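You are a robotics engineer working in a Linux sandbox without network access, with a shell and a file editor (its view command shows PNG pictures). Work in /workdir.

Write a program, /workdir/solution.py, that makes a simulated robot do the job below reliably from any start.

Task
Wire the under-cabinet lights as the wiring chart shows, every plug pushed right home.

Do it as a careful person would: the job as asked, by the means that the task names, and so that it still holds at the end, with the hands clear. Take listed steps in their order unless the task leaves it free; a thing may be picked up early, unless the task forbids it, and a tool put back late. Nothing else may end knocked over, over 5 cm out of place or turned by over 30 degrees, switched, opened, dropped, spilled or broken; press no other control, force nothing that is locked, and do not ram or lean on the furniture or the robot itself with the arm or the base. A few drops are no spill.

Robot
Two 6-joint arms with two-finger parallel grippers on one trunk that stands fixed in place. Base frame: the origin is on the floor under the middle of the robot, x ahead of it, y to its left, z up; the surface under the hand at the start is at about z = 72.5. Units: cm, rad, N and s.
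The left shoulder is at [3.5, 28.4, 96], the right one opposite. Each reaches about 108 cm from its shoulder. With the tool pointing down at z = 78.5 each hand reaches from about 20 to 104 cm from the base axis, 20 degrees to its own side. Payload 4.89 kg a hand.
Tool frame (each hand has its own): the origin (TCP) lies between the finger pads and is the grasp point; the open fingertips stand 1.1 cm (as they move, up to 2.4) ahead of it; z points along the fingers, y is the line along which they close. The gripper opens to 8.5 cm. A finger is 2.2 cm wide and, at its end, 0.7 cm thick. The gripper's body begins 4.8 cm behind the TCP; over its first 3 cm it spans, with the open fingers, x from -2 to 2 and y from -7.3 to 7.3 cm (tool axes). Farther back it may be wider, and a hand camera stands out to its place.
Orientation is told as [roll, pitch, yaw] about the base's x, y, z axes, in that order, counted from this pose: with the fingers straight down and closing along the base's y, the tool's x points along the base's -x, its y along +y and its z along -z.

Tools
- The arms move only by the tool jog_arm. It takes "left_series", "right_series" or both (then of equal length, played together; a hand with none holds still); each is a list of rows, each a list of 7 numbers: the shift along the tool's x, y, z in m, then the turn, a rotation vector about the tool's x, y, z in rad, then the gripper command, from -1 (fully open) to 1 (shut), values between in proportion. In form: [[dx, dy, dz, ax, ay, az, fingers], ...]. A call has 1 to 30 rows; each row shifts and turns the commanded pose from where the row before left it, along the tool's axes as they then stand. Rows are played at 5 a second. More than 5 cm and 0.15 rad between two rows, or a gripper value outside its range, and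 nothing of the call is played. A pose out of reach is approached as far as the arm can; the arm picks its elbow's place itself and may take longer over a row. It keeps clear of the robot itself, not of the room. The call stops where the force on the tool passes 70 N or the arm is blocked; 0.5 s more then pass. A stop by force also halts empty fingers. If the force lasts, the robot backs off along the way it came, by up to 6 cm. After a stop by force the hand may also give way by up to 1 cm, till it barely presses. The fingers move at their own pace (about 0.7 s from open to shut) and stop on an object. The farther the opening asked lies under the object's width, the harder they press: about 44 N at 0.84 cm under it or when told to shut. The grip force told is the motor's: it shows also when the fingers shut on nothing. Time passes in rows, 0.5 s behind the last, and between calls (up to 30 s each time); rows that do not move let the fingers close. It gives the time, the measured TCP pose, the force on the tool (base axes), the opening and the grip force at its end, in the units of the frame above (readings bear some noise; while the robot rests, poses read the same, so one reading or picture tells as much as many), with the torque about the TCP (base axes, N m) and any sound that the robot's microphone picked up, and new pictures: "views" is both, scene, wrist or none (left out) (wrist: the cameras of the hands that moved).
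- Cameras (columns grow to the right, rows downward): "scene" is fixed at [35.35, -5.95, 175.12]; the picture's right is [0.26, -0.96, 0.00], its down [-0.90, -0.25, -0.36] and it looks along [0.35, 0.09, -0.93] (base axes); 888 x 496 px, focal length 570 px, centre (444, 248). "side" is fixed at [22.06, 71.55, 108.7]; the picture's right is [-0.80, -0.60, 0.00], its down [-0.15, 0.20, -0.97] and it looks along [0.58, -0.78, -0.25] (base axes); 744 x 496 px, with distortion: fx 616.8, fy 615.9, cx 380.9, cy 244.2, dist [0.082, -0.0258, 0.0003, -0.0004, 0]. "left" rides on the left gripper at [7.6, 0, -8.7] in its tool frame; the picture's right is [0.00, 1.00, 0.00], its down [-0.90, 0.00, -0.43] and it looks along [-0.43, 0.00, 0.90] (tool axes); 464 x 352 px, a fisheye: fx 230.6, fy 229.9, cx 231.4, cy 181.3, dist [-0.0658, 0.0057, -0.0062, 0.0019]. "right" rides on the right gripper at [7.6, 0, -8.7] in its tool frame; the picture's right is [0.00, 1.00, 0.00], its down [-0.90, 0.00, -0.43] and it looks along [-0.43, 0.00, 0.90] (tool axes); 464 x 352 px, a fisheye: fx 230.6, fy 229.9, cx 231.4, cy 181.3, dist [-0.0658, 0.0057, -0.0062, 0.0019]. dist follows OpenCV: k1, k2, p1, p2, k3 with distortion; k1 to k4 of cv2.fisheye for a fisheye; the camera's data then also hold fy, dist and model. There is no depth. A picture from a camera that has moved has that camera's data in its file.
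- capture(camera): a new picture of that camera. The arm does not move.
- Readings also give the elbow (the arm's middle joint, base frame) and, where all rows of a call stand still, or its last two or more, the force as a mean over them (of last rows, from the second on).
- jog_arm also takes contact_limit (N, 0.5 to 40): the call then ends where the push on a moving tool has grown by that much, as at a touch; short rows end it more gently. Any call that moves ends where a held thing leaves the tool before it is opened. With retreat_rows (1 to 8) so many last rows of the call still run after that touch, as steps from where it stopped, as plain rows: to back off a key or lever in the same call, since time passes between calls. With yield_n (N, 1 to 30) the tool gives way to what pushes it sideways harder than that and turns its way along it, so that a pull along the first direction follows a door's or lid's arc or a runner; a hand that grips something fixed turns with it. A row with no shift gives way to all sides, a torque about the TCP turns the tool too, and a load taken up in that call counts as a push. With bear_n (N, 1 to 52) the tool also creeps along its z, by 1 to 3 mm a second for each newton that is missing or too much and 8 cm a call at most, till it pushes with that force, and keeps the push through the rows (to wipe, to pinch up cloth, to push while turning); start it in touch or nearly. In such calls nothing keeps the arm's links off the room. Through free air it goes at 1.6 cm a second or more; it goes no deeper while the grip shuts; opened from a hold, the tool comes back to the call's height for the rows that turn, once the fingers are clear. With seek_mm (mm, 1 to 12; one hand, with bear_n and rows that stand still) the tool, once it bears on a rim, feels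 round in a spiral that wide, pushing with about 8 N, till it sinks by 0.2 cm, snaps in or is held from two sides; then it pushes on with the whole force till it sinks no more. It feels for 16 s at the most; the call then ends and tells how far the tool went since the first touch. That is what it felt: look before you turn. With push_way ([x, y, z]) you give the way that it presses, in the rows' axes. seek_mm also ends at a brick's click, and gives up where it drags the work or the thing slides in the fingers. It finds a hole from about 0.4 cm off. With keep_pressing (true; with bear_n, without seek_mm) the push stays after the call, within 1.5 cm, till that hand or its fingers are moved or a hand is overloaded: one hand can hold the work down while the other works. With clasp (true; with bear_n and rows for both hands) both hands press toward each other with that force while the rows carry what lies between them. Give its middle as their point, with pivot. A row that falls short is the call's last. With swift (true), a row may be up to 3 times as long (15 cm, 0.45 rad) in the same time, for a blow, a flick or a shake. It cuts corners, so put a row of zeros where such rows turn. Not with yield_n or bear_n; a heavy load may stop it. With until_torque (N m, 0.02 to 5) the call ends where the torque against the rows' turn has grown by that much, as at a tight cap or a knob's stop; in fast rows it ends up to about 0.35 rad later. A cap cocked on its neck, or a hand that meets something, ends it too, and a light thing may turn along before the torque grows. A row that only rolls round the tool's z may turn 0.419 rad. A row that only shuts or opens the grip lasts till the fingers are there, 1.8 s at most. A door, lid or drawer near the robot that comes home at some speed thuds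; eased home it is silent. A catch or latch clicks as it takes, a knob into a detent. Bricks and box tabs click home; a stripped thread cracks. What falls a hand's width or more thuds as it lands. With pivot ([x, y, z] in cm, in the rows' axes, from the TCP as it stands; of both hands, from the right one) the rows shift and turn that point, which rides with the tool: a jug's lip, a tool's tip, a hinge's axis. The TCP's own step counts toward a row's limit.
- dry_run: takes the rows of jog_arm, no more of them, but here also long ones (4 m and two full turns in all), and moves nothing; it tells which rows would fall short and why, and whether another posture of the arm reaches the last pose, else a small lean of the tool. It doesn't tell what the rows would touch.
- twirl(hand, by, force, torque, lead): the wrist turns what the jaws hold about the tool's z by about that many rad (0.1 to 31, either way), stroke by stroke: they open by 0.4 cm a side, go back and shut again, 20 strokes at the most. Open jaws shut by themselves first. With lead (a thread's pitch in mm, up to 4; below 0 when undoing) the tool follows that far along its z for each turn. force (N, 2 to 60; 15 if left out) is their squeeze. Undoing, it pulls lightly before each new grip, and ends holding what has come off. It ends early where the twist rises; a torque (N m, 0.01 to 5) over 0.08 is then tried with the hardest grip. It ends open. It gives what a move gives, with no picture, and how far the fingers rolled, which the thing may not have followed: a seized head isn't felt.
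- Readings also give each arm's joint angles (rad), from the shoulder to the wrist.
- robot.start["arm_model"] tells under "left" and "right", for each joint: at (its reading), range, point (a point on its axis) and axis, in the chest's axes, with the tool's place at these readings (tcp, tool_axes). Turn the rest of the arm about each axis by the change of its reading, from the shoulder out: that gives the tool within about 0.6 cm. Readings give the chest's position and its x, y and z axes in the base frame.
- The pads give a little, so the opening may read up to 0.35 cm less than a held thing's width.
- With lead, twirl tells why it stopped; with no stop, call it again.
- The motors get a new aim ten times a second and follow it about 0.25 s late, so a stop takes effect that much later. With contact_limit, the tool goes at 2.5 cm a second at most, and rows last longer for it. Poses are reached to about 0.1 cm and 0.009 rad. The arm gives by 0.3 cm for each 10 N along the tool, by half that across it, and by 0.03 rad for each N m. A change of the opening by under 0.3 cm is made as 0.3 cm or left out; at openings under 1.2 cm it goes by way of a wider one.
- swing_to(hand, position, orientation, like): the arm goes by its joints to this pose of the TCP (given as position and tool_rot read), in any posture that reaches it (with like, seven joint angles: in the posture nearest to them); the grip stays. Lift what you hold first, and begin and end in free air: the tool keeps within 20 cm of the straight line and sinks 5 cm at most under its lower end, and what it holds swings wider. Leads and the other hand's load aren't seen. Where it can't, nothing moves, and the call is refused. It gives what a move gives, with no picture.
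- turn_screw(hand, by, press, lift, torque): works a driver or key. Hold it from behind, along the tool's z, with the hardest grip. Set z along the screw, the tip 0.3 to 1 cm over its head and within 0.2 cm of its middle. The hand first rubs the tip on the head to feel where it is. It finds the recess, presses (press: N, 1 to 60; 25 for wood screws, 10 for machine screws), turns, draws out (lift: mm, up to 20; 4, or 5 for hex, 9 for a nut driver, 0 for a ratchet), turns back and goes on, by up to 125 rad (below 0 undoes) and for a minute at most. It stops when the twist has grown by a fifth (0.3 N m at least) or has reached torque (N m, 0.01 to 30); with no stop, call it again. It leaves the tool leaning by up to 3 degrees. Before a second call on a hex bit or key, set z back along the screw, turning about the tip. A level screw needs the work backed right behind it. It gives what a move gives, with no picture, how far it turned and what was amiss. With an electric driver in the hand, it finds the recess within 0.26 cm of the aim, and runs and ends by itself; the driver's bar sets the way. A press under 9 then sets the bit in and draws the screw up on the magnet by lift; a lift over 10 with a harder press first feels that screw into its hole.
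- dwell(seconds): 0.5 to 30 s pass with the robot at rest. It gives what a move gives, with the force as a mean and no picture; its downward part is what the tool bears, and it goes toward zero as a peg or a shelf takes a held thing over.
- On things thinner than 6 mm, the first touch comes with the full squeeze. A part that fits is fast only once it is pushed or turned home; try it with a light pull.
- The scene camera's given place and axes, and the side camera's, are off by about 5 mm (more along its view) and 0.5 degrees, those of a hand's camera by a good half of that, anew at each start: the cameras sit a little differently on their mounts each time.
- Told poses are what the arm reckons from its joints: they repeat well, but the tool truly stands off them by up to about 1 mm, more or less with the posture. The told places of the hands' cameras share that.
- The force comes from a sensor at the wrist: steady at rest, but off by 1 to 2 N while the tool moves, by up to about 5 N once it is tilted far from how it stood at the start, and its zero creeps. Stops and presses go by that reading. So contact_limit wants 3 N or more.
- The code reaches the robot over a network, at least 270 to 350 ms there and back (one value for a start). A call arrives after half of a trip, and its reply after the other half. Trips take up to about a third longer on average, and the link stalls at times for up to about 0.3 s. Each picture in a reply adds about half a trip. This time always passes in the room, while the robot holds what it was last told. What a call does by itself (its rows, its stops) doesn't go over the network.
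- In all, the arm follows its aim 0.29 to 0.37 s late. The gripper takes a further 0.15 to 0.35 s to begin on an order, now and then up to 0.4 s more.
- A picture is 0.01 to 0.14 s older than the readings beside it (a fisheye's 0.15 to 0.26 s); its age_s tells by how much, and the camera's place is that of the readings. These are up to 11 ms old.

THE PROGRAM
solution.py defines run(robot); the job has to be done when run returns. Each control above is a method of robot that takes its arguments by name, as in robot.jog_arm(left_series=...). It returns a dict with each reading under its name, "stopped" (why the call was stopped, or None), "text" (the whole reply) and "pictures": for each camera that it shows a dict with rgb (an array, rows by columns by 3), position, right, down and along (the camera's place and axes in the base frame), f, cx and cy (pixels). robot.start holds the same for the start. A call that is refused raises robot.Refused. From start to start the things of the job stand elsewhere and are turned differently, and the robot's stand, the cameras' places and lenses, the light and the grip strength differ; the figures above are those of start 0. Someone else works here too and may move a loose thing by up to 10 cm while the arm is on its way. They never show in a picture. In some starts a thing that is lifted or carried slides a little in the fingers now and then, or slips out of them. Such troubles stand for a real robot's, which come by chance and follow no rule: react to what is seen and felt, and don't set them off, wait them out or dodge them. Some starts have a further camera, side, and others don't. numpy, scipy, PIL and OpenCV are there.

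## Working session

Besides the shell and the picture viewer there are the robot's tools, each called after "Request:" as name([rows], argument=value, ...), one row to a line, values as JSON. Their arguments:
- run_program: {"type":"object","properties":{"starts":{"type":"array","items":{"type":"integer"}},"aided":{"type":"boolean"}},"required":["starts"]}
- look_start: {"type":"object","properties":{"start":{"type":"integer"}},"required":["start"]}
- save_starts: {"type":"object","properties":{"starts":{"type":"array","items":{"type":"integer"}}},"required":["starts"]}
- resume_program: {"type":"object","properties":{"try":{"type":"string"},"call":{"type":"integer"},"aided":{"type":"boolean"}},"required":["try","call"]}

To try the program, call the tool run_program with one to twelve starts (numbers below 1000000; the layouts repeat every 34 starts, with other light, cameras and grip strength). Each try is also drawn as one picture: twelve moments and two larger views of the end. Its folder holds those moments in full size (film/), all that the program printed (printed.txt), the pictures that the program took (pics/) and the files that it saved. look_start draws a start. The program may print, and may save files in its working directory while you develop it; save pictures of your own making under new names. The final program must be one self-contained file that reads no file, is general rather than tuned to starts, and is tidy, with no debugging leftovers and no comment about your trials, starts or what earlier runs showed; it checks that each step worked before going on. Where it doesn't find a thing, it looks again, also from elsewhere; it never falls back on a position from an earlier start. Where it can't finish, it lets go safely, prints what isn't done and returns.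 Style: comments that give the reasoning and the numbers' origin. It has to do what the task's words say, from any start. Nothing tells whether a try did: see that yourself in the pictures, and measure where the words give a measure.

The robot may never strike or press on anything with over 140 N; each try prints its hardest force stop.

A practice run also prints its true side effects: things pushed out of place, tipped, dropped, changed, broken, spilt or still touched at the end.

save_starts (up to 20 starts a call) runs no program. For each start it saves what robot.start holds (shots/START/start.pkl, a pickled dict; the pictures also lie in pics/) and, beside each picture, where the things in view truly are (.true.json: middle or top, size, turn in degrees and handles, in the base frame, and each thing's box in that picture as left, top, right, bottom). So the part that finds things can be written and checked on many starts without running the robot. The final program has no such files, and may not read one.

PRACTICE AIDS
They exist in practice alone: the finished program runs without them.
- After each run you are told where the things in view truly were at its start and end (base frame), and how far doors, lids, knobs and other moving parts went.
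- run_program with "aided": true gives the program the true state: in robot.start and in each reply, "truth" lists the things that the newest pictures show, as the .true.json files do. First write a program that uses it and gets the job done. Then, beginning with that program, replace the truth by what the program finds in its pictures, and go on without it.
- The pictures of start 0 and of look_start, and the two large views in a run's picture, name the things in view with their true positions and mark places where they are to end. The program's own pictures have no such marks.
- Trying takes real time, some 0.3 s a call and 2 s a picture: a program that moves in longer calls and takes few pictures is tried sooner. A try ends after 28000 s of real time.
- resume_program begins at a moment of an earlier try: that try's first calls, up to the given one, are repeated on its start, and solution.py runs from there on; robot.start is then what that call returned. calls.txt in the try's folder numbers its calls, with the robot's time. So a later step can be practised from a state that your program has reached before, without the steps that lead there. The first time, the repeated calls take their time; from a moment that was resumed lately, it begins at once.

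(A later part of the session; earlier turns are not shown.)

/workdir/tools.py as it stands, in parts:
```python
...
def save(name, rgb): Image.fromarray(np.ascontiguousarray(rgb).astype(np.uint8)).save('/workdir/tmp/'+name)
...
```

```bash
cd /workdir && sed -n 860,1333p solution.py
```

```text
            for *ys, x, yaw, pitch in self.STATIONS:
                self.travel({hand: [pose(self.rail.point(x - back, y + back, 10.0),
                                         self.rail.yaw + yaw, pitch)]
                             for hand, y in zip(HANDS, ys)}, settle=2)
                for hand in HANDS:
                    view = View(self.arms.picture(hand), np.zeros(6))
                    sightings[hand].append((view.picture, find_holes(view, self.rail, 1.5)))
            if min(sum(len(holes) for _, holes in seen) for seen in sightings.values()) < 8:
                continue            # too few holes to fix the fit's ten unknowns well
            fits = {hand: fit_rail(sightings[hand], self.rail) for hand in HANDS}
            left, right = (fits[hand][0] for hand in HANDS)
            # The hands have to agree within a hole's width, and the holes fit to half a pixel.
            if (np.linalg.norm(left.origin - right.origin) < 0.6
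                    and all(np.median(misses) < 0.5 for _, _, misses in fits.values())):
                self.rail = Rail((left.origin + right.origin) / 2, (left.yaw + right.yaw) / 2)
                for hand in HANDS:
                    self.rails[hand], self.mounts[hand], _ = fits[hand]
                return
        raise GiveUp("the sockets could not be measured")

    def survey(self, shift=0.0):
        """Finds the leads, from more places if any is missing or in doubt."""
        views, latched = [], set() if self.arms.heard("pop") else self.home
        for taken, lookout in enumerate(self.LOOKOUTS, 1):
            x, y = np.reshape(lookout, (2, 2)).T
            places = self.rail.point(x - shift, y + shift, 23.0)
            self.travel({hand: [pose(place, self.rail.yaw, 0.1)]
                         for hand, place in zip(HANDS, places)}, settle=1)
            views += [self.view(hand) for hand in HANDS]
            if taken % 2:           # it takes two lookouts to cover the bench
                continue
            bench = Bench(views, self.rail)
            self.leads = [lead for colour in COLOURS
                          for lead in bench.leads(colour, self.filled, latched)]
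            # A cost of 25 is half a cord unseen: too little to plan the fingers' way by.
            if len(self.leads) == len(CHART) and all(
                    plug.sureness > self.SURE and (lead.cost < 25.0 or plug.socket is not None)
                    for lead in self.leads for plug in lead.plugs):
                return

    # ---- planning ----

    def seated(self):
        return {plug.socket: (lead, plug) for lead in self.leads for plug in lead.plugs
                if plug.socket is not None}

    def grasp_on(self, target, lead, moved=None, **options):
        """Plans a grasp on a lead's plug or cord, or on the place that its plug is moved to."""
        plugs = [plug for other in self.leads for plug in other.plugs
                 if plug is not target and plug is not moved]
        cords = [other.cord for other in self.leads if other is not lead]
        return plan_grasp(target, [] if moved else [lead.cord], cords, plugs, self.rail, **options)

    def grip_pose(self, hand, plug, height=FINGER_REACH):
        """The upright hand at a plug.

        The last joint turns 3.05 either way. Where that falls short, the fingers turn the plug
        the rest of the way as they close.
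        """
        place = np.r_[plug.point(GRIP_AT)[:2], BENCH_Z + height]
        bearing = self.arms.bearing(hand, place)
        return pose(place, bearing + np.clip(wrap(plug.yaw - bearing), -2.9, 2.9))

    def home_plug(self, hand, index):
        rail = self.rails[hand]
        centre = rail.socket(index) - FRONT * heading(rail.yaw)
        return Plug(SOCKET_COLOUR[index], centre, rail.yaw, socket=index)

    def spare_reach(self, hand, *things):
        """The least reach that a hand has over these plugs and sockets, less the model's error."""
        plugs = [thing if isinstance(thing, Plug) else self.home_plug(hand, thing)
                 for thing in things]
        return min(self.arms.spare_reach(hand, self.grip_pose(hand, plug, self.TRAVEL)[:3])
                   for plug in plugs) - 0.5

    def hand_for(self, *things):
        """The hand that best reaches all these plugs and sockets, or None."""
        hand = max(HANDS, key=lambda hand: self.spare_reach(hand, *things))
        return hand if self.spare_reach(hand, *things) > 0.0 else None

    def troubles_at(self, plug):
        return sum(np.linalg.norm((place - plug.centre)[:2]) < 1.5 for place in self.trouble)

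    def options(self):
        """Yields the plugs that can go in now: lead, plug, socket and a cost."""
        taken = self.seated()
        for index, (lead, plug) in taken.items():
            if lead.other(plug).socket is None and MATE[index] not in taken:
                yield lead, lead.other(plug), MATE[index], 0.0
        for colour in COLOURS:
            # The leftmost lead goes to the leftmost pair of sockets: the least dragging.
            fresh = sorted((lead for lead in self.leads if lead.colour == colour
                            and all(plug.socket is None for plug in lead.plugs)),
                           key=lambda lead: -sum(plug.centre[1] for plug in lead.plugs))
            free = [(a, b) for name, a, b in CHART if name == colour and not {a, b} & set(taken)]
            for lead, sockets in zip(fresh, free):
                for plug, index, side in zip(lead.left_and_right(), sockets, (1.0, -1.0)):
                    # Carried past its twin, a plug would lay the cord over it.
                    passes = side * (lead.other(plug).centre - self.rail.socket(index))[1] > -2.0
                    yield lead, plug, index, 2.0 + 3.0 * passes

    def next_move(self):
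        """The easiest plug to put in next, or None. Costs are on the scale of a grasp's."""
        moves = []
        for lead, plug, index, cost in self.options():
            grasp = self.grasp_on(plug, lead)
            cost += grasp.cost + 5.0 * self.troubles_at(plug) + 0.1 * lead.cost + 10.0 * plug.flaw
            cost += 0.05 * np.linalg.norm(plug.centre - self.rail.socket(index))
            cost += 0.0 if self.hand_for(plug, index) else 3.0 if self.hand_for(plug) else 12.0
            cost += 3.0 * max(self.SURE - plug.sureness, 0.0)
            # Plugs that this cord is going to hang over had better be put in first.
            arc = hanging_cord(self.rail, plug.colour, index, MATE[index])
            cost += sum(3.0 * (np.linalg.norm((arc - end.centre)[:, :2], axis=1).min() < 3.0)
                        for other in self.leads if other is not lead
                        for end in other.plugs if end.socket is None)
            moves.append(Move(lead, plug, index, grasp, cost))
        return min(moves, key=lambda move: move.cost, default=None)

    def miswired(self):
        """A lead and its plug that has to come out again, or None."""
        taken = self.seated()
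        for index, (lead, plug) in sorted(taken.items(), reverse=True):
            mate = lead.other(plug).socket
            if mate not in (None, MATE[index]) or taken.get(MATE[index], (lead,))[0] is not lead:
                return lead, plug
        return None

    def free_spot(self, hand, lead, plug, index, near):
        """A clear place to lay a plug down, from where it can go to its socket with one hand."""
        twin = lead.other(plug)
        spots = []
        for x, y in itertools.product(np.arange(-19.0, -6.0, 2.0), np.arange(-46.0, 30.0, 2.0)):
            spot = Plug(plug.colour, self.rail.point(x, y, PLUG_RADIUS), self.rail.yaw)
            span = np.linalg.norm(spot.point(TAIL) - twin.point(TAIL))
            slack = twin.socket is None or span < 0.8 * CORD_LENGTH[plug.colour]
            if slack and self.spare_reach(hand, spot) > 0.0:
                cost = 0.15 * np.linalg.norm(spot.centre - near) + 5.0 * self.troubles_at(spot)
                spots.append((cost + (0.0 if self.hand_for(spot, index) else 20.0), spot))
        if not spots:
            raise Setback("there is no place to lay the plug down")
        nearest = sorted(spots, key=lambda entry: entry[0])[:40]
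        return min(nearest, key=lambda entry: entry[0]
                   + self.grasp_on(entry[1], lead, moved=plug, reach=0).cost)[1]

    # ---- handling ----

    def at_height(self, hand, height):
        raised = self.arms.aim[hand].copy()
        raised[2] = BENCH_Z + height
        return raised

    def hover(self, hand, plug):
        """Brings a hand over a plug and the other one out of its way."""
        other = HANDS[hand == "left"]
        parked = pose([55.0, 48.0 * SIDE[other], BENCH_Z + 28.0])
        self.travel({hand: [self.grip_pose(hand, plug, self.TRAVEL)], other: [parked]})
        self.travel({hand: [self.grip_pose(hand, plug, self.HOVER)]}, settle=1)

    def look_closely(self, hand, plug):
        """The plug as seen from just above it; someone may have moved it since the survey."""
        lying = plug.centre[2] < BENCH_Z + PLUG_RADIUS + 0.6
        centre = np.r_[plug.centre[:2], BENCH_Z + PLUG_RADIUS if lying else plug.centre[2]]
        seen = fit_plug([self.view(hand)], Plug(plug.colour, centre, plug.yaw),
                        stiffness=(0.3, 0.3, 100.0, 0.5, 100.0))     # one view tells no height
        # A survey is off by less than this, so anything more is another thing or a moved one.
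        if (seen.match < min(0.65, plug.match - 0.1) or abs(wrap(seen.yaw - plug.yaw)) > 0.3
                or np.linalg.norm((seen.centre - plug.centre)[:2]) > 0.9):
            self.trouble.append(plug.centre)
            raise Setback("the plug is not where it was")
        seen.centre = seen.point(-0.1)      # seen from behind, its top edge lengthens its front
        return seen

    def lower_to_bench(self, hand, goal):
        """Comes down till the fingertips touch. Returns the TCP's height there.

        The last bit goes slowly, since a stop takes effect 0.3 s late.
        """
        arms = self.arms
        if not arms.go(hand, shifted(goal, up(0.45)), step=0.5, contact_limit=4):
            arms.go(hand, shifted(arms.trimmed(hand, goal), up(-0.35)), step=0.1, contact_limit=3)
        return arms.measured(hand)[2]

    def take(self, hand, target, grasp, widths):
        """From hovering, grips a plug or cord on the bench. Returns the TCP's height."""
        arms = self.arms
        goal = self.grip_pose(hand, target)
        along = grasp.entry * heading(target.yaw)
        entry = shifted(goal, along + grasp.aside * heading(target.yaw + np.pi / 2))
        self.travel({hand: [shifted(entry, up(self.HOVER - FINGER_REACH - 0.5))]})
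        height = self.lower_to_bench(hand, entry)
        self.trouble.append(target.centre)
        if height > goal[2] + 0.25:                         # less than a cord's thickness
            raise Setback("a finger came down on something")
        goal[2] = height + 0.07                             # just clear of the bench
        goal = arms.trimmed(hand, goal)
        if grasp.entry:
            arms.go(hand, shifted(goal, along), goal, step=0.4, contact_limit=8)
        else:
            arms.go(hand, goal)
        width = arms.grip(hand, 0.0)
        if not widths[0] < width < widths[1]:
            raise Setback("the fingers did not close on it alone")
        self.trouble.pop()
        return arms.measured(hand)[2]

    def check_hold(self, hand):
        if self.arms.opening(hand) < PLUG_WIDTHS[0] - 0.3:
            raise Setback("the plug slipped out")

    def carry(self, hand, *poses):
        """Moves a held plug, stopping if its cord snags. After a snag it pulls a little harder."""
        stopped = self.arms.go(hand, *poses, step=0.5, contact_limit=min(8 + 2 * self.snags, 14))
        self.check_hold(hand)
        if stopped:
            self.snags += 1
            raise Snag("the plug or its cord is caught")

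    def pick_up(self, hand, plug, grasp):
        """Returns the TCP's height at which the held plug would lie on the bench."""
        self.hover(hand, plug)
        plug = self.look_closely(hand, plug)
        height = self.take(hand, plug, grasp, PLUG_WIDTHS)
        if grasp.exit:
            self.carry(hand, shifted(self.arms.aim[hand], up(0.1) + grasp.exit * heading(plug.yaw)))
        self.carry(hand, self.at_height(hand, self.HOVER))
        return height

    def lay_down(self, hand, spot):
        self.carry(hand, self.at_height(hand, self.HOVER), self.grip_pose(hand, spot, self.HOVER))
        self.lower_to_bench(hand, self.grip_pose(hand, spot))
        self.let_go(hand)

    def let_go(self, hand):
        """Takes the load off the arm, opens and rises, feeling whether a cord comes along."""
        arms = self.arms
        arms.go(hand, arms.measured(hand))
        arms.grip(hand, OPEN)
        top = max(self.CLEAR, arms.aim[hand][2] - BENCH_Z)
        for _ in range(5):
            start = arms.aim[hand]
            if not arms.go(hand, self.at_height(hand, top), step=0.5, contact_limit=5):
                return
            # A cord can ride on the ledge above a pad. It springs off when the hand goes down
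            # again and on toward where it pulls from.
            pull = arms.force(hand)
            toward = heading(np.arctan2(pull[1], pull[0]))
            arms.go(hand, start, shifted(start, 2.0 * toward), step=0.5, contact_limit=5)
        raise GiveUp("a cord is caught on a finger")

    def in_hole(self, hand):
        """Whether the held plug's barrel is in a hole: then it resists steps to either side."""
        arms = self.arms
        here = arms.measured(hand)
        eased, left = shifted(here, -0.15 * heading(here[5])), heading(here[5] + np.pi / 2)
        forces = []
        for sideways in (0.4, -0.4, 0.0):
            arms.go(hand, shifted(eased, sideways * left), step=0.2, settle=2)
            forces.append(arms.force(hand) @ left)
        return forces[1] - forces[0] > 4.0                  # twice the sensor's error

    def insert(self, hand, index, lying_height):
        """Pushes the held plug into a socket. Returns False if it found no way in."""
        arms = self.arms
        home = self.grip_pose(hand, self.home_plug(hand, index))
        home[2] = lying_height + SOCKET_HEIGHT - PLUG_RADIUS - 0.02
        ahead, left = heading(home[5]), heading(home[5] + np.pi / 2)
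        run_up = TIP - FRONT + 0.45
        clear = shifted(home, -(run_up + 0.6) * ahead)
        self.carry(hand, shifted(clear, up(BENCH_Z + self.HOVER - home[2])), clear)
        arms.forget("snap")
        for sideways, upward in self.SEARCH:
            before = shifted(home, -run_up * ahead + sideways * left + up(upward))
            arms.go(hand, before, step=0.3, settle=2, contact_limit=8)
            arms.go(hand, arms.trimmed(hand, before), settle=1)
            self.check_hold(hand)
            start = arms.aim[hand]
            # The arm gives 0.035 for each newton, so aiming 1.0 too deep pushes with 28 N. The
            # first push stays under the 24 N at which a plug that has missed slides in the fingers.
            deep = shifted(start, (run_up + 1.0) * ahead)
            arms.go(hand, deep, step=0.15, contact_limit=16)
            short = (home - arms.measured(hand))[:3] @ ahead
            if short < TIP - FRONT - 0.25 and not arms.heard("snap"):       # past the front
                arms.go(hand, deep, step=0.2, settle=1)
                if arms.heard("snap") or self.in_hole(hand):
                    return True
                break
            if arms.heard("snap"):
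                return True
            arms.go(hand, start, step=0.4)
        arms.go(hand, clear, step=0.4)
        return False

    def grip_at_socket(self, hand, index, along):
        """Grips a plugged-in plug, or farther back its cord. Returns the hand's pose."""
        home = self.home_plug(hand, index)
        target = Plug(home.colour, home.point(along), home.yaw)
        self.hover(hand, target)
        low = self.grip_pose(hand, target, SOCKET_HEIGHT + FINGER_REACH - 0.9)
        self.arms.go(hand, low, step=0.5, contact_limit=5)
        if self.arms.grip(hand, 0.0) < CORD_WIDTHS[0]:
            raise Setback(f"there is no plug in {SOCKET_NAMES[index]}")
        return low

    def press_home(self, index):
        """Pushes on a plug's tapered tail from behind, which takes more force than friction does.

        40 is the highest contact limit; with the stop's lag that passes a push fit's 45.
        """
        arms, hand = self.arms, self.hand_for(index)
        presses = self.presses[index]
        self.presses[index] = np.inf        # unless its tail is found, it sags and has to come out
        low = self.grip_at_socket(hand, index, TAIL - 0.5)
        self.presses[index] = presses + 1
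        arms.forget("snap")
        arms.go(hand, shifted(low, 2.4 * heading(low[5])), step=0.2, contact_limit=40)
        if arms.heard("snap"):
            self.home.add(index)
        self.let_go(hand)

    def unplug(self, lead, plug):
        """Draws a plug back by its barrel's length and the arm's give, and lays it down."""
        arms, hand = self.arms, self.hand_for(plug.socket)
        low = self.grip_at_socket(hand, plug.socket, 0.0)
        self.home.discard(plug.socket)
        self.presses[plug.socket] = 0
        stuck = arms.go(hand, shifted(low, -2.2 * heading(low[5])), step=0.15, contact_limit=40)
        arms.forget("pop")
        self.check_hold(hand)
        if stuck:
            raise Setback("the plug won't come out")
        self.lay_down(hand, self.free_spot(hand, lead, plug, plug.socket, plug.centre))

    def draw_out(self, lead, plug):
        """Frees a plug that can't be seen or gripped where it lies, by drawing on its cord."""
        cord = lead.cord if plug is lead.plugs[0] else lead.cord[::-1]

        def on_cord(at, turn=0.0):
            toward = cord[max(at - 2, 0)] - cord[at + 2]
            yaw = wrap(np.arctan2(toward[1], toward[0]) + turn)
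            return Plug(plug.colour, cord[at] - GRIP_AT * heading(yaw), yaw)

        def on_bench(place, margin):
            return margin - BENCH_DEPTHS[0] < self.rail.local(place)[0] < -margin

        # The plug follows the way that its cord lies; draw it as far as the first clear place.
        steps = min(range(2, 12), key=lambda at: 0.4 * at + 20.0 * (not on_bench(cord[at], 3.0))
                    + self.grasp_on(on_cord(at), lead, moved=plug, reach=0).cost)
        length = np.linalg.norm(cord[steps] - plug.centre) + 0.5
        # The fingers can push lying cords aside, but hanging ones are held by their sockets.
        hanging = np.array([point[:2] for other in self.leads if other is not lead
                            for point in other.cord if point[2] > BENCH_Z + 1.5]).reshape(-1, 2)
        holds = []
        for at, turn in itertools.product(range(2, len(cord) * 2 // 3), (0.0, np.pi)):
            hold, away = on_cord(at, turn), -on_cord(at).axis
            if self.hand_for(hold) and on_bench(hold.centre, 1.0):
                grasp = self.grasp_on(hold, lead, reach=0)
                way = np.linspace(hold.centre, hold.centre + length * away, 12)
                room = cdist(way[:, :2], hanging).min(initial=np.inf)
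                cost = (grasp.cost + 0.2 * at + 0.3 * abs(hold.yaw) + 5.0 * self.troubles_at(hold)
                        + 4.0 * max(2.5 - room, 0.0) + 3.0 * (not on_bench(way[-1], 1.0)))
                holds.append((cost, hold, grasp, away))
        if not holds:
            raise Setback(f"a {plug.colour} plug lies out of reach")
        _, hold, grasp, away = min(holds, key=lambda entry: entry[0])
        arms, hand = self.arms, self.hand_for(hold)
        self.hover(hand, hold)
        self.take(hand, hold, grasp, CORD_WIDTHS)
        if arms.go(hand, shifted(arms.aim[hand], length * away + up(0.2)), step=0.5,
                   contact_limit=5):
            self.trouble.append(hold.centre)
            arms.go(hand, shifted(arms.aim[hand], -2.0 * away), step=0.5, contact_limit=5)
        self.let_go(hand)

    def carry_out(self, move):
        """Puts a plug into its socket, or failing that where it can be taken from next time."""
        lead, plug, index = move.lead, move.plug, move.socket
        hand = self.hand_for(plug, index) or self.hand_for(plug)
        # From a cost of 8 a finger would land on something; two failed grasps count as much.
        if not hand or not plug.match or move.grasp.cost + 4.0 * self.troubles_at(plug) > 7.5:
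            self.draw_out(lead, plug)
            return
        height = self.pick_up(hand, plug, move.grasp)
        # Only the white leads can be mixed up. Laid elsewhere, a plug shows which cord is its own.
        doubtful = plug.colour == "white" and plug.sureness < self.SURE / 2 and self.doubts < 4
        self.doubts += doubtful
        if doubtful or not self.hand_for(plug, index):
            near = self.rail.socket(index) - 10.0 * heading(self.rail.yaw)
            self.lay_down(hand, self.free_spot(hand, lead, plug, index, near))
            return
        try:
            entered = self.insert(hand, index, height)
        except Snag:
            entered = False
        if not entered:         # it may sit askew in the fingers: a new grip will set that right
            self.lay_down(hand, self.free_spot(hand, lead, plug, index, plug.centre))
            return
        # Hanging cords cross more than lying ones, so what was seen of this pairing is kept.
        self.filled[index] = 2.0 + (min(plug.sureness, 20.0) if MATE[index] in self.filled else 0.0)
        self.presses[index] = 0
        self.home.discard(index)
        if self.arms.heard("snap"):
            self.home.add(index)
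        self.let_go(hand)

    def take_stock(self):
        """Brings self.home up to date after a survey."""
        seated = self.seated()
        if self.arms.heard("pop"):
            # A tug has unlatched a plug. If none is seen to have come out, it may be any.
            suspects = self.home - seated.keys() or self.home
            self.presses.update(dict.fromkeys(suspects, 1))
            self.home = self.home - suspects
            self.arms.forget("pop")
        # One that gives no snap when pressed hard, and is in as far as the views can tell, is home.
        self.home |= {index for index, (_, plug) in seated.items() if self.presses[index] == 2
                      and self.rail.local(plug.point(FRONT))[0] > -0.25}

    def recover(self):
        """After a setback: sets down what a hand still holds, and gets both clear."""
        for hand in HANDS:
            if self.arms.gap[hand] < OPEN and self.arms.opening(hand) > CORD_WIDTHS[0]:
                low = self.at_height(hand, FINGER_REACH)
                if self.arms.aim[hand][2] > low[2] + 0.5:
                    self.lower_to_bench(hand, low)
            self.let_go(hand)

    def not_done(self):
        taken = self.seated()
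        return [f"{colour} lead from {SOCKET_NAMES[a]} to {SOCKET_NAMES[b]}"
                for colour, a, b in CHART
                if not ({a, b} <= self.home & taken.keys() and taken[a][0] is taken[b][0])]

    def work(self):
        """Looks and then takes one step, over and over, so that each step's outcome is seen."""
        self.locate_rail()
        self.calibrate()
        fruitless = 0
        for _ in range(self.ROUNDS):
            try:
                self.survey(shift=3.0 * fruitless)
                self.take_stock()
                if not self.not_done():
                    return
                seated, move, wrong = self.seated(), self.next_move(), self.miswired()
                unlatched = min(seated.keys() - self.home, default=None)
                if unlatched is not None and self.presses[unlatched] < 2:
                    self.press_home(unlatched)
                elif unlatched is not None:
                    self.unplug(*seated[unlatched])
                elif move:
                    self.carry_out(move)
                elif wrong and fruitless:                   # only once a second look agrees
                    self.unplug(*wrong)
                elif fruitless < 2:
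                    fruitless += 1
                    continue
                else:
                    raise GiveUp("not all leads were found")
            except Setback as setback:
                print(f"Trying again: {setback}.")
                self.recover()
            fruitless = 0
        raise GiveUp("too many tries")


def run(robot):
    job = Job(robot)
    try:
        job.work()
        print("All five leads are plugged in as the chart shows.")
    except (GiveUp, Setback, robot.Refused) as reason:
        print(f"Stopped: {reason}. Not done: {'; '.join(job.not_done())}.")
        with contextlib.suppress(GiveUp):
            job.recover()
```

```bash
cd /workdir && ls runs | tail -30 && cat final.sh build.sh odd.sh && ls runs/023_start137840 && cat runs/023_start137840/printed.txt
```

```text
020_start128
020_start129
021_start132
021_start133
021_start134
022_start5001
022_start5004
022_start5007
022_start5010
022_start5013
022_start5016
022_start5019
022_start5022
022_start5025
022_start5028
022_start5031
022_start5034
023_start104619
023_start137840
023_start171059
023_start204279
023_start237500
023_start270721
023_start303951
023_start337170
023_start370390
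023_start403609
023_start436830
023_start71400
024_start137840
#!/bin/bash
# builds the clean program
cd /workdir
cat src/[a-m]_*.py | grep -vE '^\s*(LOG|SHOW|PEEK)\(' > solution.py
python -c "import solution" && awk 'length>100 {print FILENAME": "FNR": "length}' solution.py
#!/bin/bash
# usage: build.sh main.py  -> solution.py (with dev log) and part.py (importable)
cd /workdir
cat src/[a-m]_*.py > part.py
cat part.py ${1:-/dev/null} src/dev_log.py > solution.py
#!/bin/bash
# prints only the unusual lines of traces
for r in "$@"; do echo "== $r"; python - "$r" <<'P'
import sys,re
for l in open(f'runs/{sys.argv[1]}/trace.txt'):
    l=l.rstrip()
    if re.search('FAULT|HOOK|LAY|SETBACK|STOP|HEARD|DRAW| press|feel|UNPLUG',l): print(l[:170])
    elif 'survey' in l:
        m=re.search(r'survey \d+ (\d+) margin ([\d.]+)',l)
        if int(m[1])>4 or float(m[2])<5 or len(re.findall(r'\[',l))<5: print(l[:190])
    elif 'poke' in l and ('(0.0, 0.0)' not in l or float(re.search(r'short (\S+)',l)[1])>0.55): print(l[:170])
    elif 'push' in l and 'False' in l: print(l[:170])
    elif 'MOVE' in l and ('entry=0' not in l or float(l.split()[-1])>8): print(l[:170])
    elif ' grip ' in l and not re.search(r'grip 1\.2[2-6]',l): print(l[:170])
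    elif 'close' in l and float(re.search(r'match (\S+)',l)[1])<0.8: print(l[:170])
P
done
calls.txt
film
film.png
pics
printed.txt
solution.py
Stopped: too many tries. Not done: black lead from DRIVER OUT to DIMMER IN.
```

```bash
cd /workdir && wc -l runs/023_start137840/calls.txt && sed -n 270,420p runs/023_start137840/calls.txt | cut -c1-220; cat src/dev_log.py; ls src; cat src/x_short.py
```

```text
1345 runs/023_start137840/calls.txt
270 664.3 s jog_arm
271 664.6 s capture
272 665.2 s capture
273 672.9 s jog_arm
274 673.3 s capture
275 673.8 s capture
276 676.7 s jog_arm
277 677.1 s capture
278 677.6 s capture
279 687.8 s jog_arm
280 690.1 s jog_arm
281 690.4 s capture
282 691.8 s jog_arm
283 695.0 s jog_arm
284 697.4 s jog_arm
285 698.6 s jog_arm
286 701.0 s jog_arm
287 704.6 s jog_arm
288 709.8 s jog_arm
289 711.6 s jog_arm
290 712.9 s jog_arm
291 716.3 s jog_arm
292 718.9 s jog_arm
293 721.8 s jog_arm
294 724.0 s jog_arm
295 726.0 s jog_arm
296 727.8 s jog_arm
297 732.9 s jog_arm
298 736.2 s jog_arm
299 738.5 s jog_arm
300 739.6 s jog_arm
301 741.8 s jog_arm
302 746.0 s jog_arm
303 750.2 s jog_arm
304 753.0 s jog_arm
305 753.3 s capture
306 753.8 s capture
307 757.1 s jog_arm
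308 757.4 s capture
309 758.0 s capture
310 765.9 s jog_arm
311 766.3 s capture
312 766.8 s capture
313 769.6 s jog_arm
314 769.9 s capture
315 770.4 s capture
316 780.9 s jog_arm
317 782.3 s jog_arm
318 782.6 s capture
319 784.0 s jog_arm
320 787.2 s jog_arm
321 789.9 s jog_arm
322 791.0 s jog_arm
323 793.2 s jog_arm
324 796.8 s jog_arm
325 801.6 s jog_arm
326 803.4 s jog_arm
327 804.8 s jog_arm
328 808.2 s jog_arm
329 811.0 s jog_arm
330 813.9 s jog_arm
331 816.1 s jog_arm
332 817.9 s jog_arm
333 819.7 s jog_arm
334 824.8 s jog_arm
335 828.2 s jog_arm
336 830.4 s jog_arm
337 831.6 s jog_arm
338 833.8 s jog_arm
339 838.0 s jog_arm
340 842.1 s jog_arm
341 844.9 s jog_arm
342 845.3 s capture
343 845.8 s capture
344 848.2 s jog_arm
345 848.6 s capture
346 849.1 s capture
347 857.6 s jog_arm
348 857.9 s capture
349 858.5 s capture
350 862.1 s jog_arm
351 862.5 s capture
352 863.0 s capture
353 872.5 s jog_arm
354 873.9 s jog_arm
355 874.3 s capture
356 875.7 s jog_arm
357 878.9 s jog_arm
358 881.6 s jog_arm
359 882.8 s jog_arm
360 885.2 s jog_arm
361 888.8 s jog_arm
362 893.5 s jog_arm
363 895.3 s jog_arm
364 896.7 s jog_arm
365 900.0 s jog_arm
366 902.8 s jog_arm
367 905.7 s jog_arm
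368 907.9 s jog_arm
369 909.9 s jog_arm
370 911.9 s jog_arm
371 917.0 s jog_arm
372 920.3 s jog_arm
373 922.5 s jog_arm
374 923.7 s jog_arm
375 925.8 s jog_arm
376 930.0 s jog_arm
377 934.2 s jog_arm
378 937.1 s jog_arm
379 937.5 s capture
380 938.0 s capture
381 940.5 s jog_arm
382 940.9 s capture
383 941.4 s capture
384 950.1 s jog_arm
385 950.4 s capture
386 950.9 s capture
387 953.7 s jog_arm
388 954.0 s capture
389 954.6 s capture
390 965.7 s jog_arm
391 967.1 s jog_arm
392 967.4 s capture
393 968.8 s jog_arm
394 972.0 s jog_arm
395 974.6 s jog_arm
396 975.8 s jog_arm
397 978.2 s jog_arm
398 981.8 s jog_arm
399 986.5 s jog_arm
400 988.3 s jog_arm
401 989.7 s jog_arm
402 993.0 s jog_arm
403 995.8 s jog_arm
404 998.8 s jog_arm
405 1001.0 s jog_arm
406 1002.8 s jog_arm
407 1004.6 s jog_arm
408 1009.6 s jog_arm
409 1013.0 s jog_arm
410 1015.0 s jog_arm
411 1016.2 s jog_arm
412 1018.4 s jog_arm
413 1022.6 s jog_arm
414 1026.8 s jog_arm
415 1029.7 s jog_arm
416 1030.1 s capture
417 1030.6 s capture
418 1033.0 s jog_arm
419 1033.3 s capture
420 1033.9 s capture


# ---- development only ----
import pickle as _pickle, time as _time, traceback as _tb
from PIL import Image as _Image
_run = run
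np.set_printoptions(suppress=True)
_state = {'truth': [], 'n': 0, 't': 0.0, 'lines': [], 'robot': None, 'peek': False}


def LOG(*a):
    line = '%5.0f c%d ' % (_state['t'], len(_state['robot'].log) - 1) + ' '.join(str(x) for x in a).replace('np.float64', '')
    _state['lines'].append(line)
    open('trace.txt', 'a').write(line + '\n')


def _plugs(t):
    t = t['things'] if isinstance(t, dict) else t
    return [x for x in t if 'plug' in x['name']]


def TRUTH(p):
    ts = _plugs(_state['truth'])
    if not ts:
        return ''
    t = min(ts, key=lambda t: np.linalg.norm(np.array(t['centre']) - p.centre))
    d = p.centre - t['centre']
    return 'err(%.2f %.2f %.2f a%.0f tilt %s)' % (d @ heading(p.yaw), d @ heading(p.yaw + np.pi / 2), d[2], (np.degrees(p.yaw) - t['yaw']) % 180 - 90, t.get('tilt'))


def PEEK(job, hand, index, a, b):
    if a == 0 and b == 0 and _state['peek'] and _state['truth']:
        job.arms.picture(hand)
        LOG('peek', [(t['centre'], t['yaw'], t['tilt']) for t in _plugs(_state['truth']) if np.linalg.norm(np.array(t['centre']) - job.arms.measured(hand)[:3]) < 2.8], job.arms.measured(hand).round(3))


def SHOW(job, views):
    margin = min([p.sureness for l in job.leads for p in l.plugs] + [99])
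    rail, k, box = job.rail, 8, (-40, 4, -54, 36)
    X, Y = np.meshgrid(np.arange(box[1], box[0], -1 / k), np.arange(box[3], box[2], -1 / k), indexing='ij')
    g = rail.point(X, Y, 1.2); tot = 0; W = 1e-30
    for v in views:
        c, s = v.warp(g); w = s / np.linalg.norm(g - v.position, axis=2) ** 16; tot = tot + c * w[..., None]; W = W + w
    im = np.ascontiguousarray(np.clip(tot / W[..., None], 0, 255).astype(np.uint8))
    def px(p):
        q = rail.local(p); return tuple(int(round(c)) for c in ((box[3] - q[1]) * k, (box[1] - q[0]) * k))
    for i, l in enumerate(job.leads):
        col = [(0, 0, 255), (0, 160, 0), (255, 0, 255), (0, 200, 255), (255, 100, 0)][i % 5]
        for p in l.cord: cv2.circle(im, px(p), 1, col, -1)
        for p in l.plugs: cv2.arrowedLine(im, px(p.point(-1.25)), px(p.point(2.25)), col, 1, tipLength=0.25)
    cv2.putText(im, '%d m%.0f' % (_state['n'], margin), (4, 345), 0, 0.8, (255, 255, 0), 2)
    _Image.fromarray(im).save('plan%02d.png' % _state['n'])
    LOG('survey', _state['n'], len(views), 'margin %.1f' % margin, ' '.join('%s%.0f[%s]' % (l.colour[0], l.cost, ' '.join(('%.2f' % p.match)[1:] + ('' if p.socket is None else '@%d%+.1f' % (p.socket, rail.local(p.centre)[0] + FRONT)) for p in l.plugs)) for l in job.leads))
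    _state['robot'].log.append(('state', {}, dict(n=_state['n'], views=len(views), filled=dict(job.filled), rail=(rail.origin, rail.yaw), mounts=dict(job.mounts))))
    _state['robot'].extra += 1
    _state['n'] += 1


class _Logged:
    def __init__(self, robot):
        self._r, self.start, self.Refused, self.log, self.extra = robot, robot.start, robot.Refused, [], 0
        self.log.append(('start', {}, {k: v for k, v in robot.start.items() if k != 'pictures'}))
    def __getattr__(self, name):
        f = getattr(self._r, name)
        def call(**kw):
            rep = f(**kw); self.log.append((name, kw, rep))
            _state['t'] = rep.get('t', _state['t']); _state['truth'] = rep.get('truth') or _state['truth']
            if rep.get('stopped') and "row's line" not in rep['stopped']: LOG('STOP', rep['stopped'][:200])
            if rep.get('heard') and 'snap' not in str(rep['heard']): LOG('HEARD', rep['heard'])
            return rep
        return call


def run(robot):
    r = _state['robot'] = _Logged(robot); t = _time.time(); c = _time.process_time()
    try:
        _run(r)
    except Exception:
        print(_tb.format_exc())
    _pickle.dump(r.log, open('log.pkl', 'wb'))
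    print('real %.0f s, cpu %.0f s, surveys %d' % (_time.time() - t, _time.process_time() - c, _state['n']))
a_head.py
b_arms.py
c_view.py
d_leads.py
dev_log.py
e_plan.py
f_job.py
x_collect.py
x_faults.py
x_faults2.py
x_feel.py
x_hook.py
x_short.py


Job.ROUNDS = 14
```

View /workdir/runs/023_start137840/film.png

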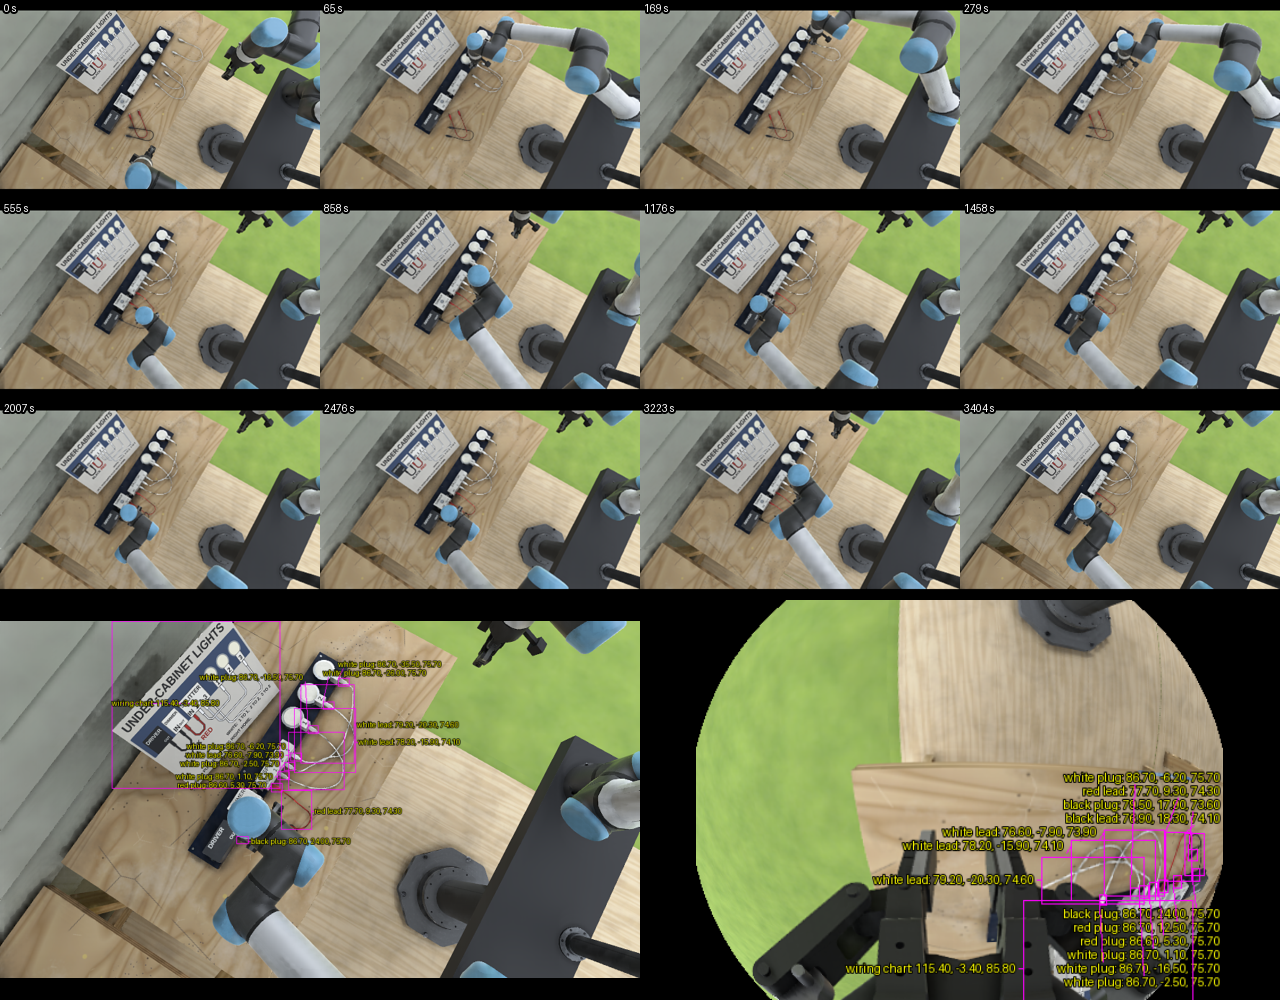

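```bash
cd /workdir && cat > solution.py <<'E'
import numpy as np
from PIL import Image
from scipy.spatial.transform import Rotation
def show(robot, tag):
    r = robot.capture(camera="left")
    Image.fromarray(r["pictures"]["left"]["rgb"]).save(f"probe_{tag}.png")
    t = r.get("truth"); t = t["things"] if isinstance(t, dict) else t
    for x in t or []:
        if "black plug" in x["name"]: print(tag, x)
def run(robot):
    print({k: v for k, v in robot.start.items() if k.startswith("left") or k == "stopped"})
    show(robot, "a")
    for i in range(6):
        r = robot.jog_arm(left_series=[[-0.002, 0, 0, 0, 0, 0, 1]] * 2 + [[0, 0, 0, 0, 0, 0, 1]] * 2)
        print(i, r["left_position"], r["left_force"], r["left_torque"], r["left_finger_gap"], r.get("heard"), r["stopped"])
        show(robot, f"b{i}")
E
```

```text
(no output)
```

Request:
resume_program(try="023_start137840", call=327, aided=true)

```text
start 137840: the program ran to its end; ended at 820 s after 13 calls; force stops 0; side effects: lights black b is still touched; picture: runs/025_start137840/film.png
truly, at the start (base frame, cm): black lead middle [70.0, 24.6, 72.8]; black plug middle [77.7, 30.2, 73.1], turned -72.0 degrees; black plug middle [79.0, 25.0, 73.2], turned -67.0 degrees; red lead middle [74.1, 22.7, 72.9]; red plug middle [83.3, 19.7, 73.1], turned -127.0 degrees; red plug middle [79.7, 14.9, 73.1], turned -125.0 degrees; white lead middle [68.3, -9.6, 72.8]; white plug middle [79.6, -6.0, 73.1], turned -98.0 degrees; white plug middle [78.3, -15.9, 73.1], turned -99.0 degrees; white lead middle [72.9, -14.2, 72.7]; white plug middle [84.0, -10.0, 73.1], turned -94.0 degrees; white plug middle [83.2, -20.0, 73.1], turned -94.0 degrees; white lead middle [70.9, -36.6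, 72.7]; white plug middle [81.1, -30.6, 73.1], turned -84.0 degrees; white plug middle [82.1, -40.5, 73.1], turned -84.0 degrees
truly, at the end (base frame, cm): black lead middle [80.1, 17.0, 75.0]; black plug middle [86.7, 24.1, 75.7], turned -90.0 degrees; black plug middle [86.0, 16.3, 76.2], turned -66.0 degrees; red lead middle [77.7, 9.1, 74.1]; red plug middle [86.7, 12.5, 75.7], turned -90.0 degrees; red plug middle [86.6, 5.3, 75.7], turned -91.0 degrees; white lead middle [76.6, -7.9, 73.9]; white plug middle [86.7, 1.1, 75.7], turned -90.0 degrees; white plug middle [86.7, -16.5, 75.7], turned -90.0 degrees; white lead middle [78.2, -15.9, 74.1]; white plug middle [86.7, -2.5, 75.7], turned -90.0 degrees; white plug middle [86.7, -26.0, 75.7], turned -90.0 degrees; white lead middle [79.2, -20.3, 74.6]; white plug middle [86.7, -6.2, 75.7], turned -89.0 degrees; white plug middle [86.7, -35.5, 75.7], turned -91.0 degrees; wiring chart middle [115.4, -3.4, 85.8], turned -97.0 degrees
': [0.152, 1.021, 0.0, 0.984, 2.002, 1.567, 0.148], 'left_elbow': [41.69, 35.91, 118.2], "left joints allow a turn about the tool's z of": [3.142, -2.793]}
a {'name': 'black plug', 'centre': [86.7, 24.1, 75.7], 'size': [1.3, 1.3, 4.5], 'yaw': -90.0, 'tilt': 90, 'foot_top_z': [75.0, 76.4]}
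a {'name': 'black plug', 'centre': [85.0, 16.4, 76.1], 'size': [1.3, 1.3, 4.5], 'yaw': -68.0, 'tilt': 66, 'foot_top_z': [74.4, 77.8]}
0 [85.26, 16.32, 77.5] [-0.3, 0.8, -0.9] [-0.13, -0.03, -0.01] 1.22 None None
b0 {'name': 'black plug', 'centre': [86.7, 24.1, 75.7], 'size': [1.3, 1.3, 4.5], 'yaw': -90.0, 'tilt': 90, 'foot_top_z': [75.0, 76.4]}
b0 {'name': 'black plug', 'centre': [85.4, 16.4, 76.1], 'size': [1.3, 1.3, 4.5], 'yaw': -68.0, 'tilt': 66, 'foot_top_z': [74.4, 77.8]}
1 [85.62, 16.31, 77.51] [-0.1, 0.9, -0.9] [-0.14, -0.01, 0.0] 1.22 None None
b1 {'name': 'black plug', 'centre': [86.7, 24.1, 75.7], 'size': [1.3, 1.3, 4.5], 'yaw': -90.0, 'tilt': 90, 'foot_top_z': [75.0, 76.4]}
b1 {'name': 'black plug', 'centre': [85.8, 16.4, 76.1], 'size': [1.3, 1.3, 4.5], 'yaw': -69.0, 'tilt': 66, 'foot_top_z': [74.4, 77.8]}
2 [85.78, 16.31, 77.53] [-8.1, 1.7, 1.0] [-0.14, 0.16, 0.01] 1.22 None None
b2 {'name': 'black plug', 'centre': [86.7, 24.1, 75.7], 'size': [1.3, 1.3, 4.5], 'yaw': -90.0, 'tilt': 90, 'foot_top_z': [75.0, 76.4]}
b2 {'name': 'black plug', 'centre': [85.9, 16.4, 76.1], 'size': [1.3, 1.3, 4.5], 'yaw': -68.0, 'tilt': 66, 'foot_top_z': [74.4, 77.8]}
3 [85.8, 16.29, 77.54] [-19.1, 2.1, 3.1] [0.02, 0.33, 0.03] 1.22 None None
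b3 {'name': 'black plug', 'centre': [86.7, 24.1, 75.7], 'size': [1.3, 1.3, 4.5], 'yaw': -90.0, 'tilt': 90, 'foot_top_z': [75.0, 76.4]}
b3 {'name': 'black plug', 'centre': [86.0, 16.3, 76.1], 'size': [1.3, 1.3, 4.5], 'yaw': -68.0, 'tilt': 66, 'foot_top_z': [74.4, 77.9]}
4 [85.83, 16.29, 77.57] [-32.6, 3.3, 5.8] [0.01, 0.62, 0.06] 1.22 None None
b4 {'name': 'black plug', 'centre': [86.7, 24.1, 75.7], 'size': [1.3, 1.3, 4.5], 'yaw': -90.0, 'tilt': 90, 'foot_top_z': [75.0, 76.4]}
b4 {'name': 'black plug', 'centre': [86.0, 16.3, 76.2], 'size': [1.3, 1.3, 4.5], 'yaw': -67.0, 'tilt': 65, 'foot_top_z': [74.4, 77.9]}
5 [85.9, 16.28, 77.6] [-44.7, 5.4, 9.1] [-0.01, 0.86, 0.1] 1.22 None None
b5 {'name': 'black plug', 'centre': [86.7, 24.1, 75.7], 'size': [1.3, 1.3, 4.5], 'yaw': -90.0, 'tilt': 90, 'foot_top_z': [75.0, 76.4]}
b5 {'name': 'black plug', 'centre': [86.0, 16.3, 76.2], 'size': [1.3, 1.3, 4.5], 'yaw': -66.0, 'tilt': 64, 'foot_top_z': [74.4, 78.0]}
```

```bash
cd /workdir && cp tmp/final_v1.py solution.py && ls runs/025_start137840 && python - <<'E'
from PIL import Image
import glob
fs=['runs/025_start137840/probe_a.png','runs/025_start137840/probe_b5.png']
ims=[Image.open(f).resize((928,704),Image.LANCZOS) for f in fs]
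im=Image.new('RGB',(1856,704)); [im.paste(x,(928*i,0)) for i,x in enumerate(ims)]; im.save('tmp/a.png')
E
head -c 1500 runs/025_start137840/printed.txt
```

```text
calls.txt
film
film.png
pics
printed.txt
probe_a.png
probe_b0.png
probe_b1.png
probe_b2.png
probe_b3.png
probe_b4.png
probe_b5.png
solution.py
{'stopped': None, 'left_position': [84.79, 16.36, 77.53], 'left_tool_rot': [-0.004, 0.002, -0.002], 'left_force': [0.4, 0.4, -1.2], 'left_torque': [-0.07, 0.07, -0.01], 'left_finger_gap': 1.22, 'left_grasp_force': 42.1, 'left_joint angles': [0.152, 1.021, 0.0, 0.984, 2.002, 1.567, 0.148], 'left_elbow': [41.69, 35.91, 118.2], "left joints allow a turn about the tool's z of": [3.142, -2.793]}
a {'name': 'black plug', 'centre': [86.7, 24.1, 75.7], 'size': [1.3, 1.3, 4.5], 'yaw': -90.0, 'tilt': 90, 'foot_top_z': [75.0, 76.4]}
a {'name': 'black plug', 'centre': [85.0, 16.4, 76.1], 'size': [1.3, 1.3, 4.5], 'yaw': -68.0, 'tilt': 66, 'foot_top_z': [74.4, 77.8]}
0 [85.26, 16.32, 77.5] [-0.3, 0.8, -0.9] [-0.13, -0.03, -0.01] 1.22 None None
b0 {'name': 'black plug', 'centre': [86.7, 24.1, 75.7], 'size': [1.3, 1.3, 4.5], 'yaw': -90.0, 'tilt': 90, 'foot_top_z': [75.0, 76.4]}
b0 {'name': 'black plug', 'centre': [85.4, 16.4, 76.1], 'size': [1.3, 1.3, 4.5], 'yaw': -68.0, 'tilt': 66, 'foot_top_z': [74.4, 77.8]}
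1 [85.62, 16.31, 77.51] [-0.1, 0.9, -0.9] [-0.14, -0.01, 0.0] 1.22 None None
b1 {'name': 'black plug', 'centre': [86.7, 24.1, 75.7], 'size': [1.3, 1.3, 4.5], 'yaw': -90.0, 'tilt': 90, 'foot_top_z': [75.0, 76.4]}
b1 {'name': 'black plug', 'centre': [85.8, 16.4, 76.1], 'size': [1.3, 1.3, 4.5], 'yaw': -69.0, 'tilt': 66, 'foot_top_z': [74.4, 77.8]}
2 [85.78, 16.31, 77.53] [-8.1, 1.7, 1.0] [-0.14, 0.16, 0.01] 1.22 None None
b2 {'name': 'black plug', 'centre': [86.7, 24.1, 75.7], 'size': [1.
```

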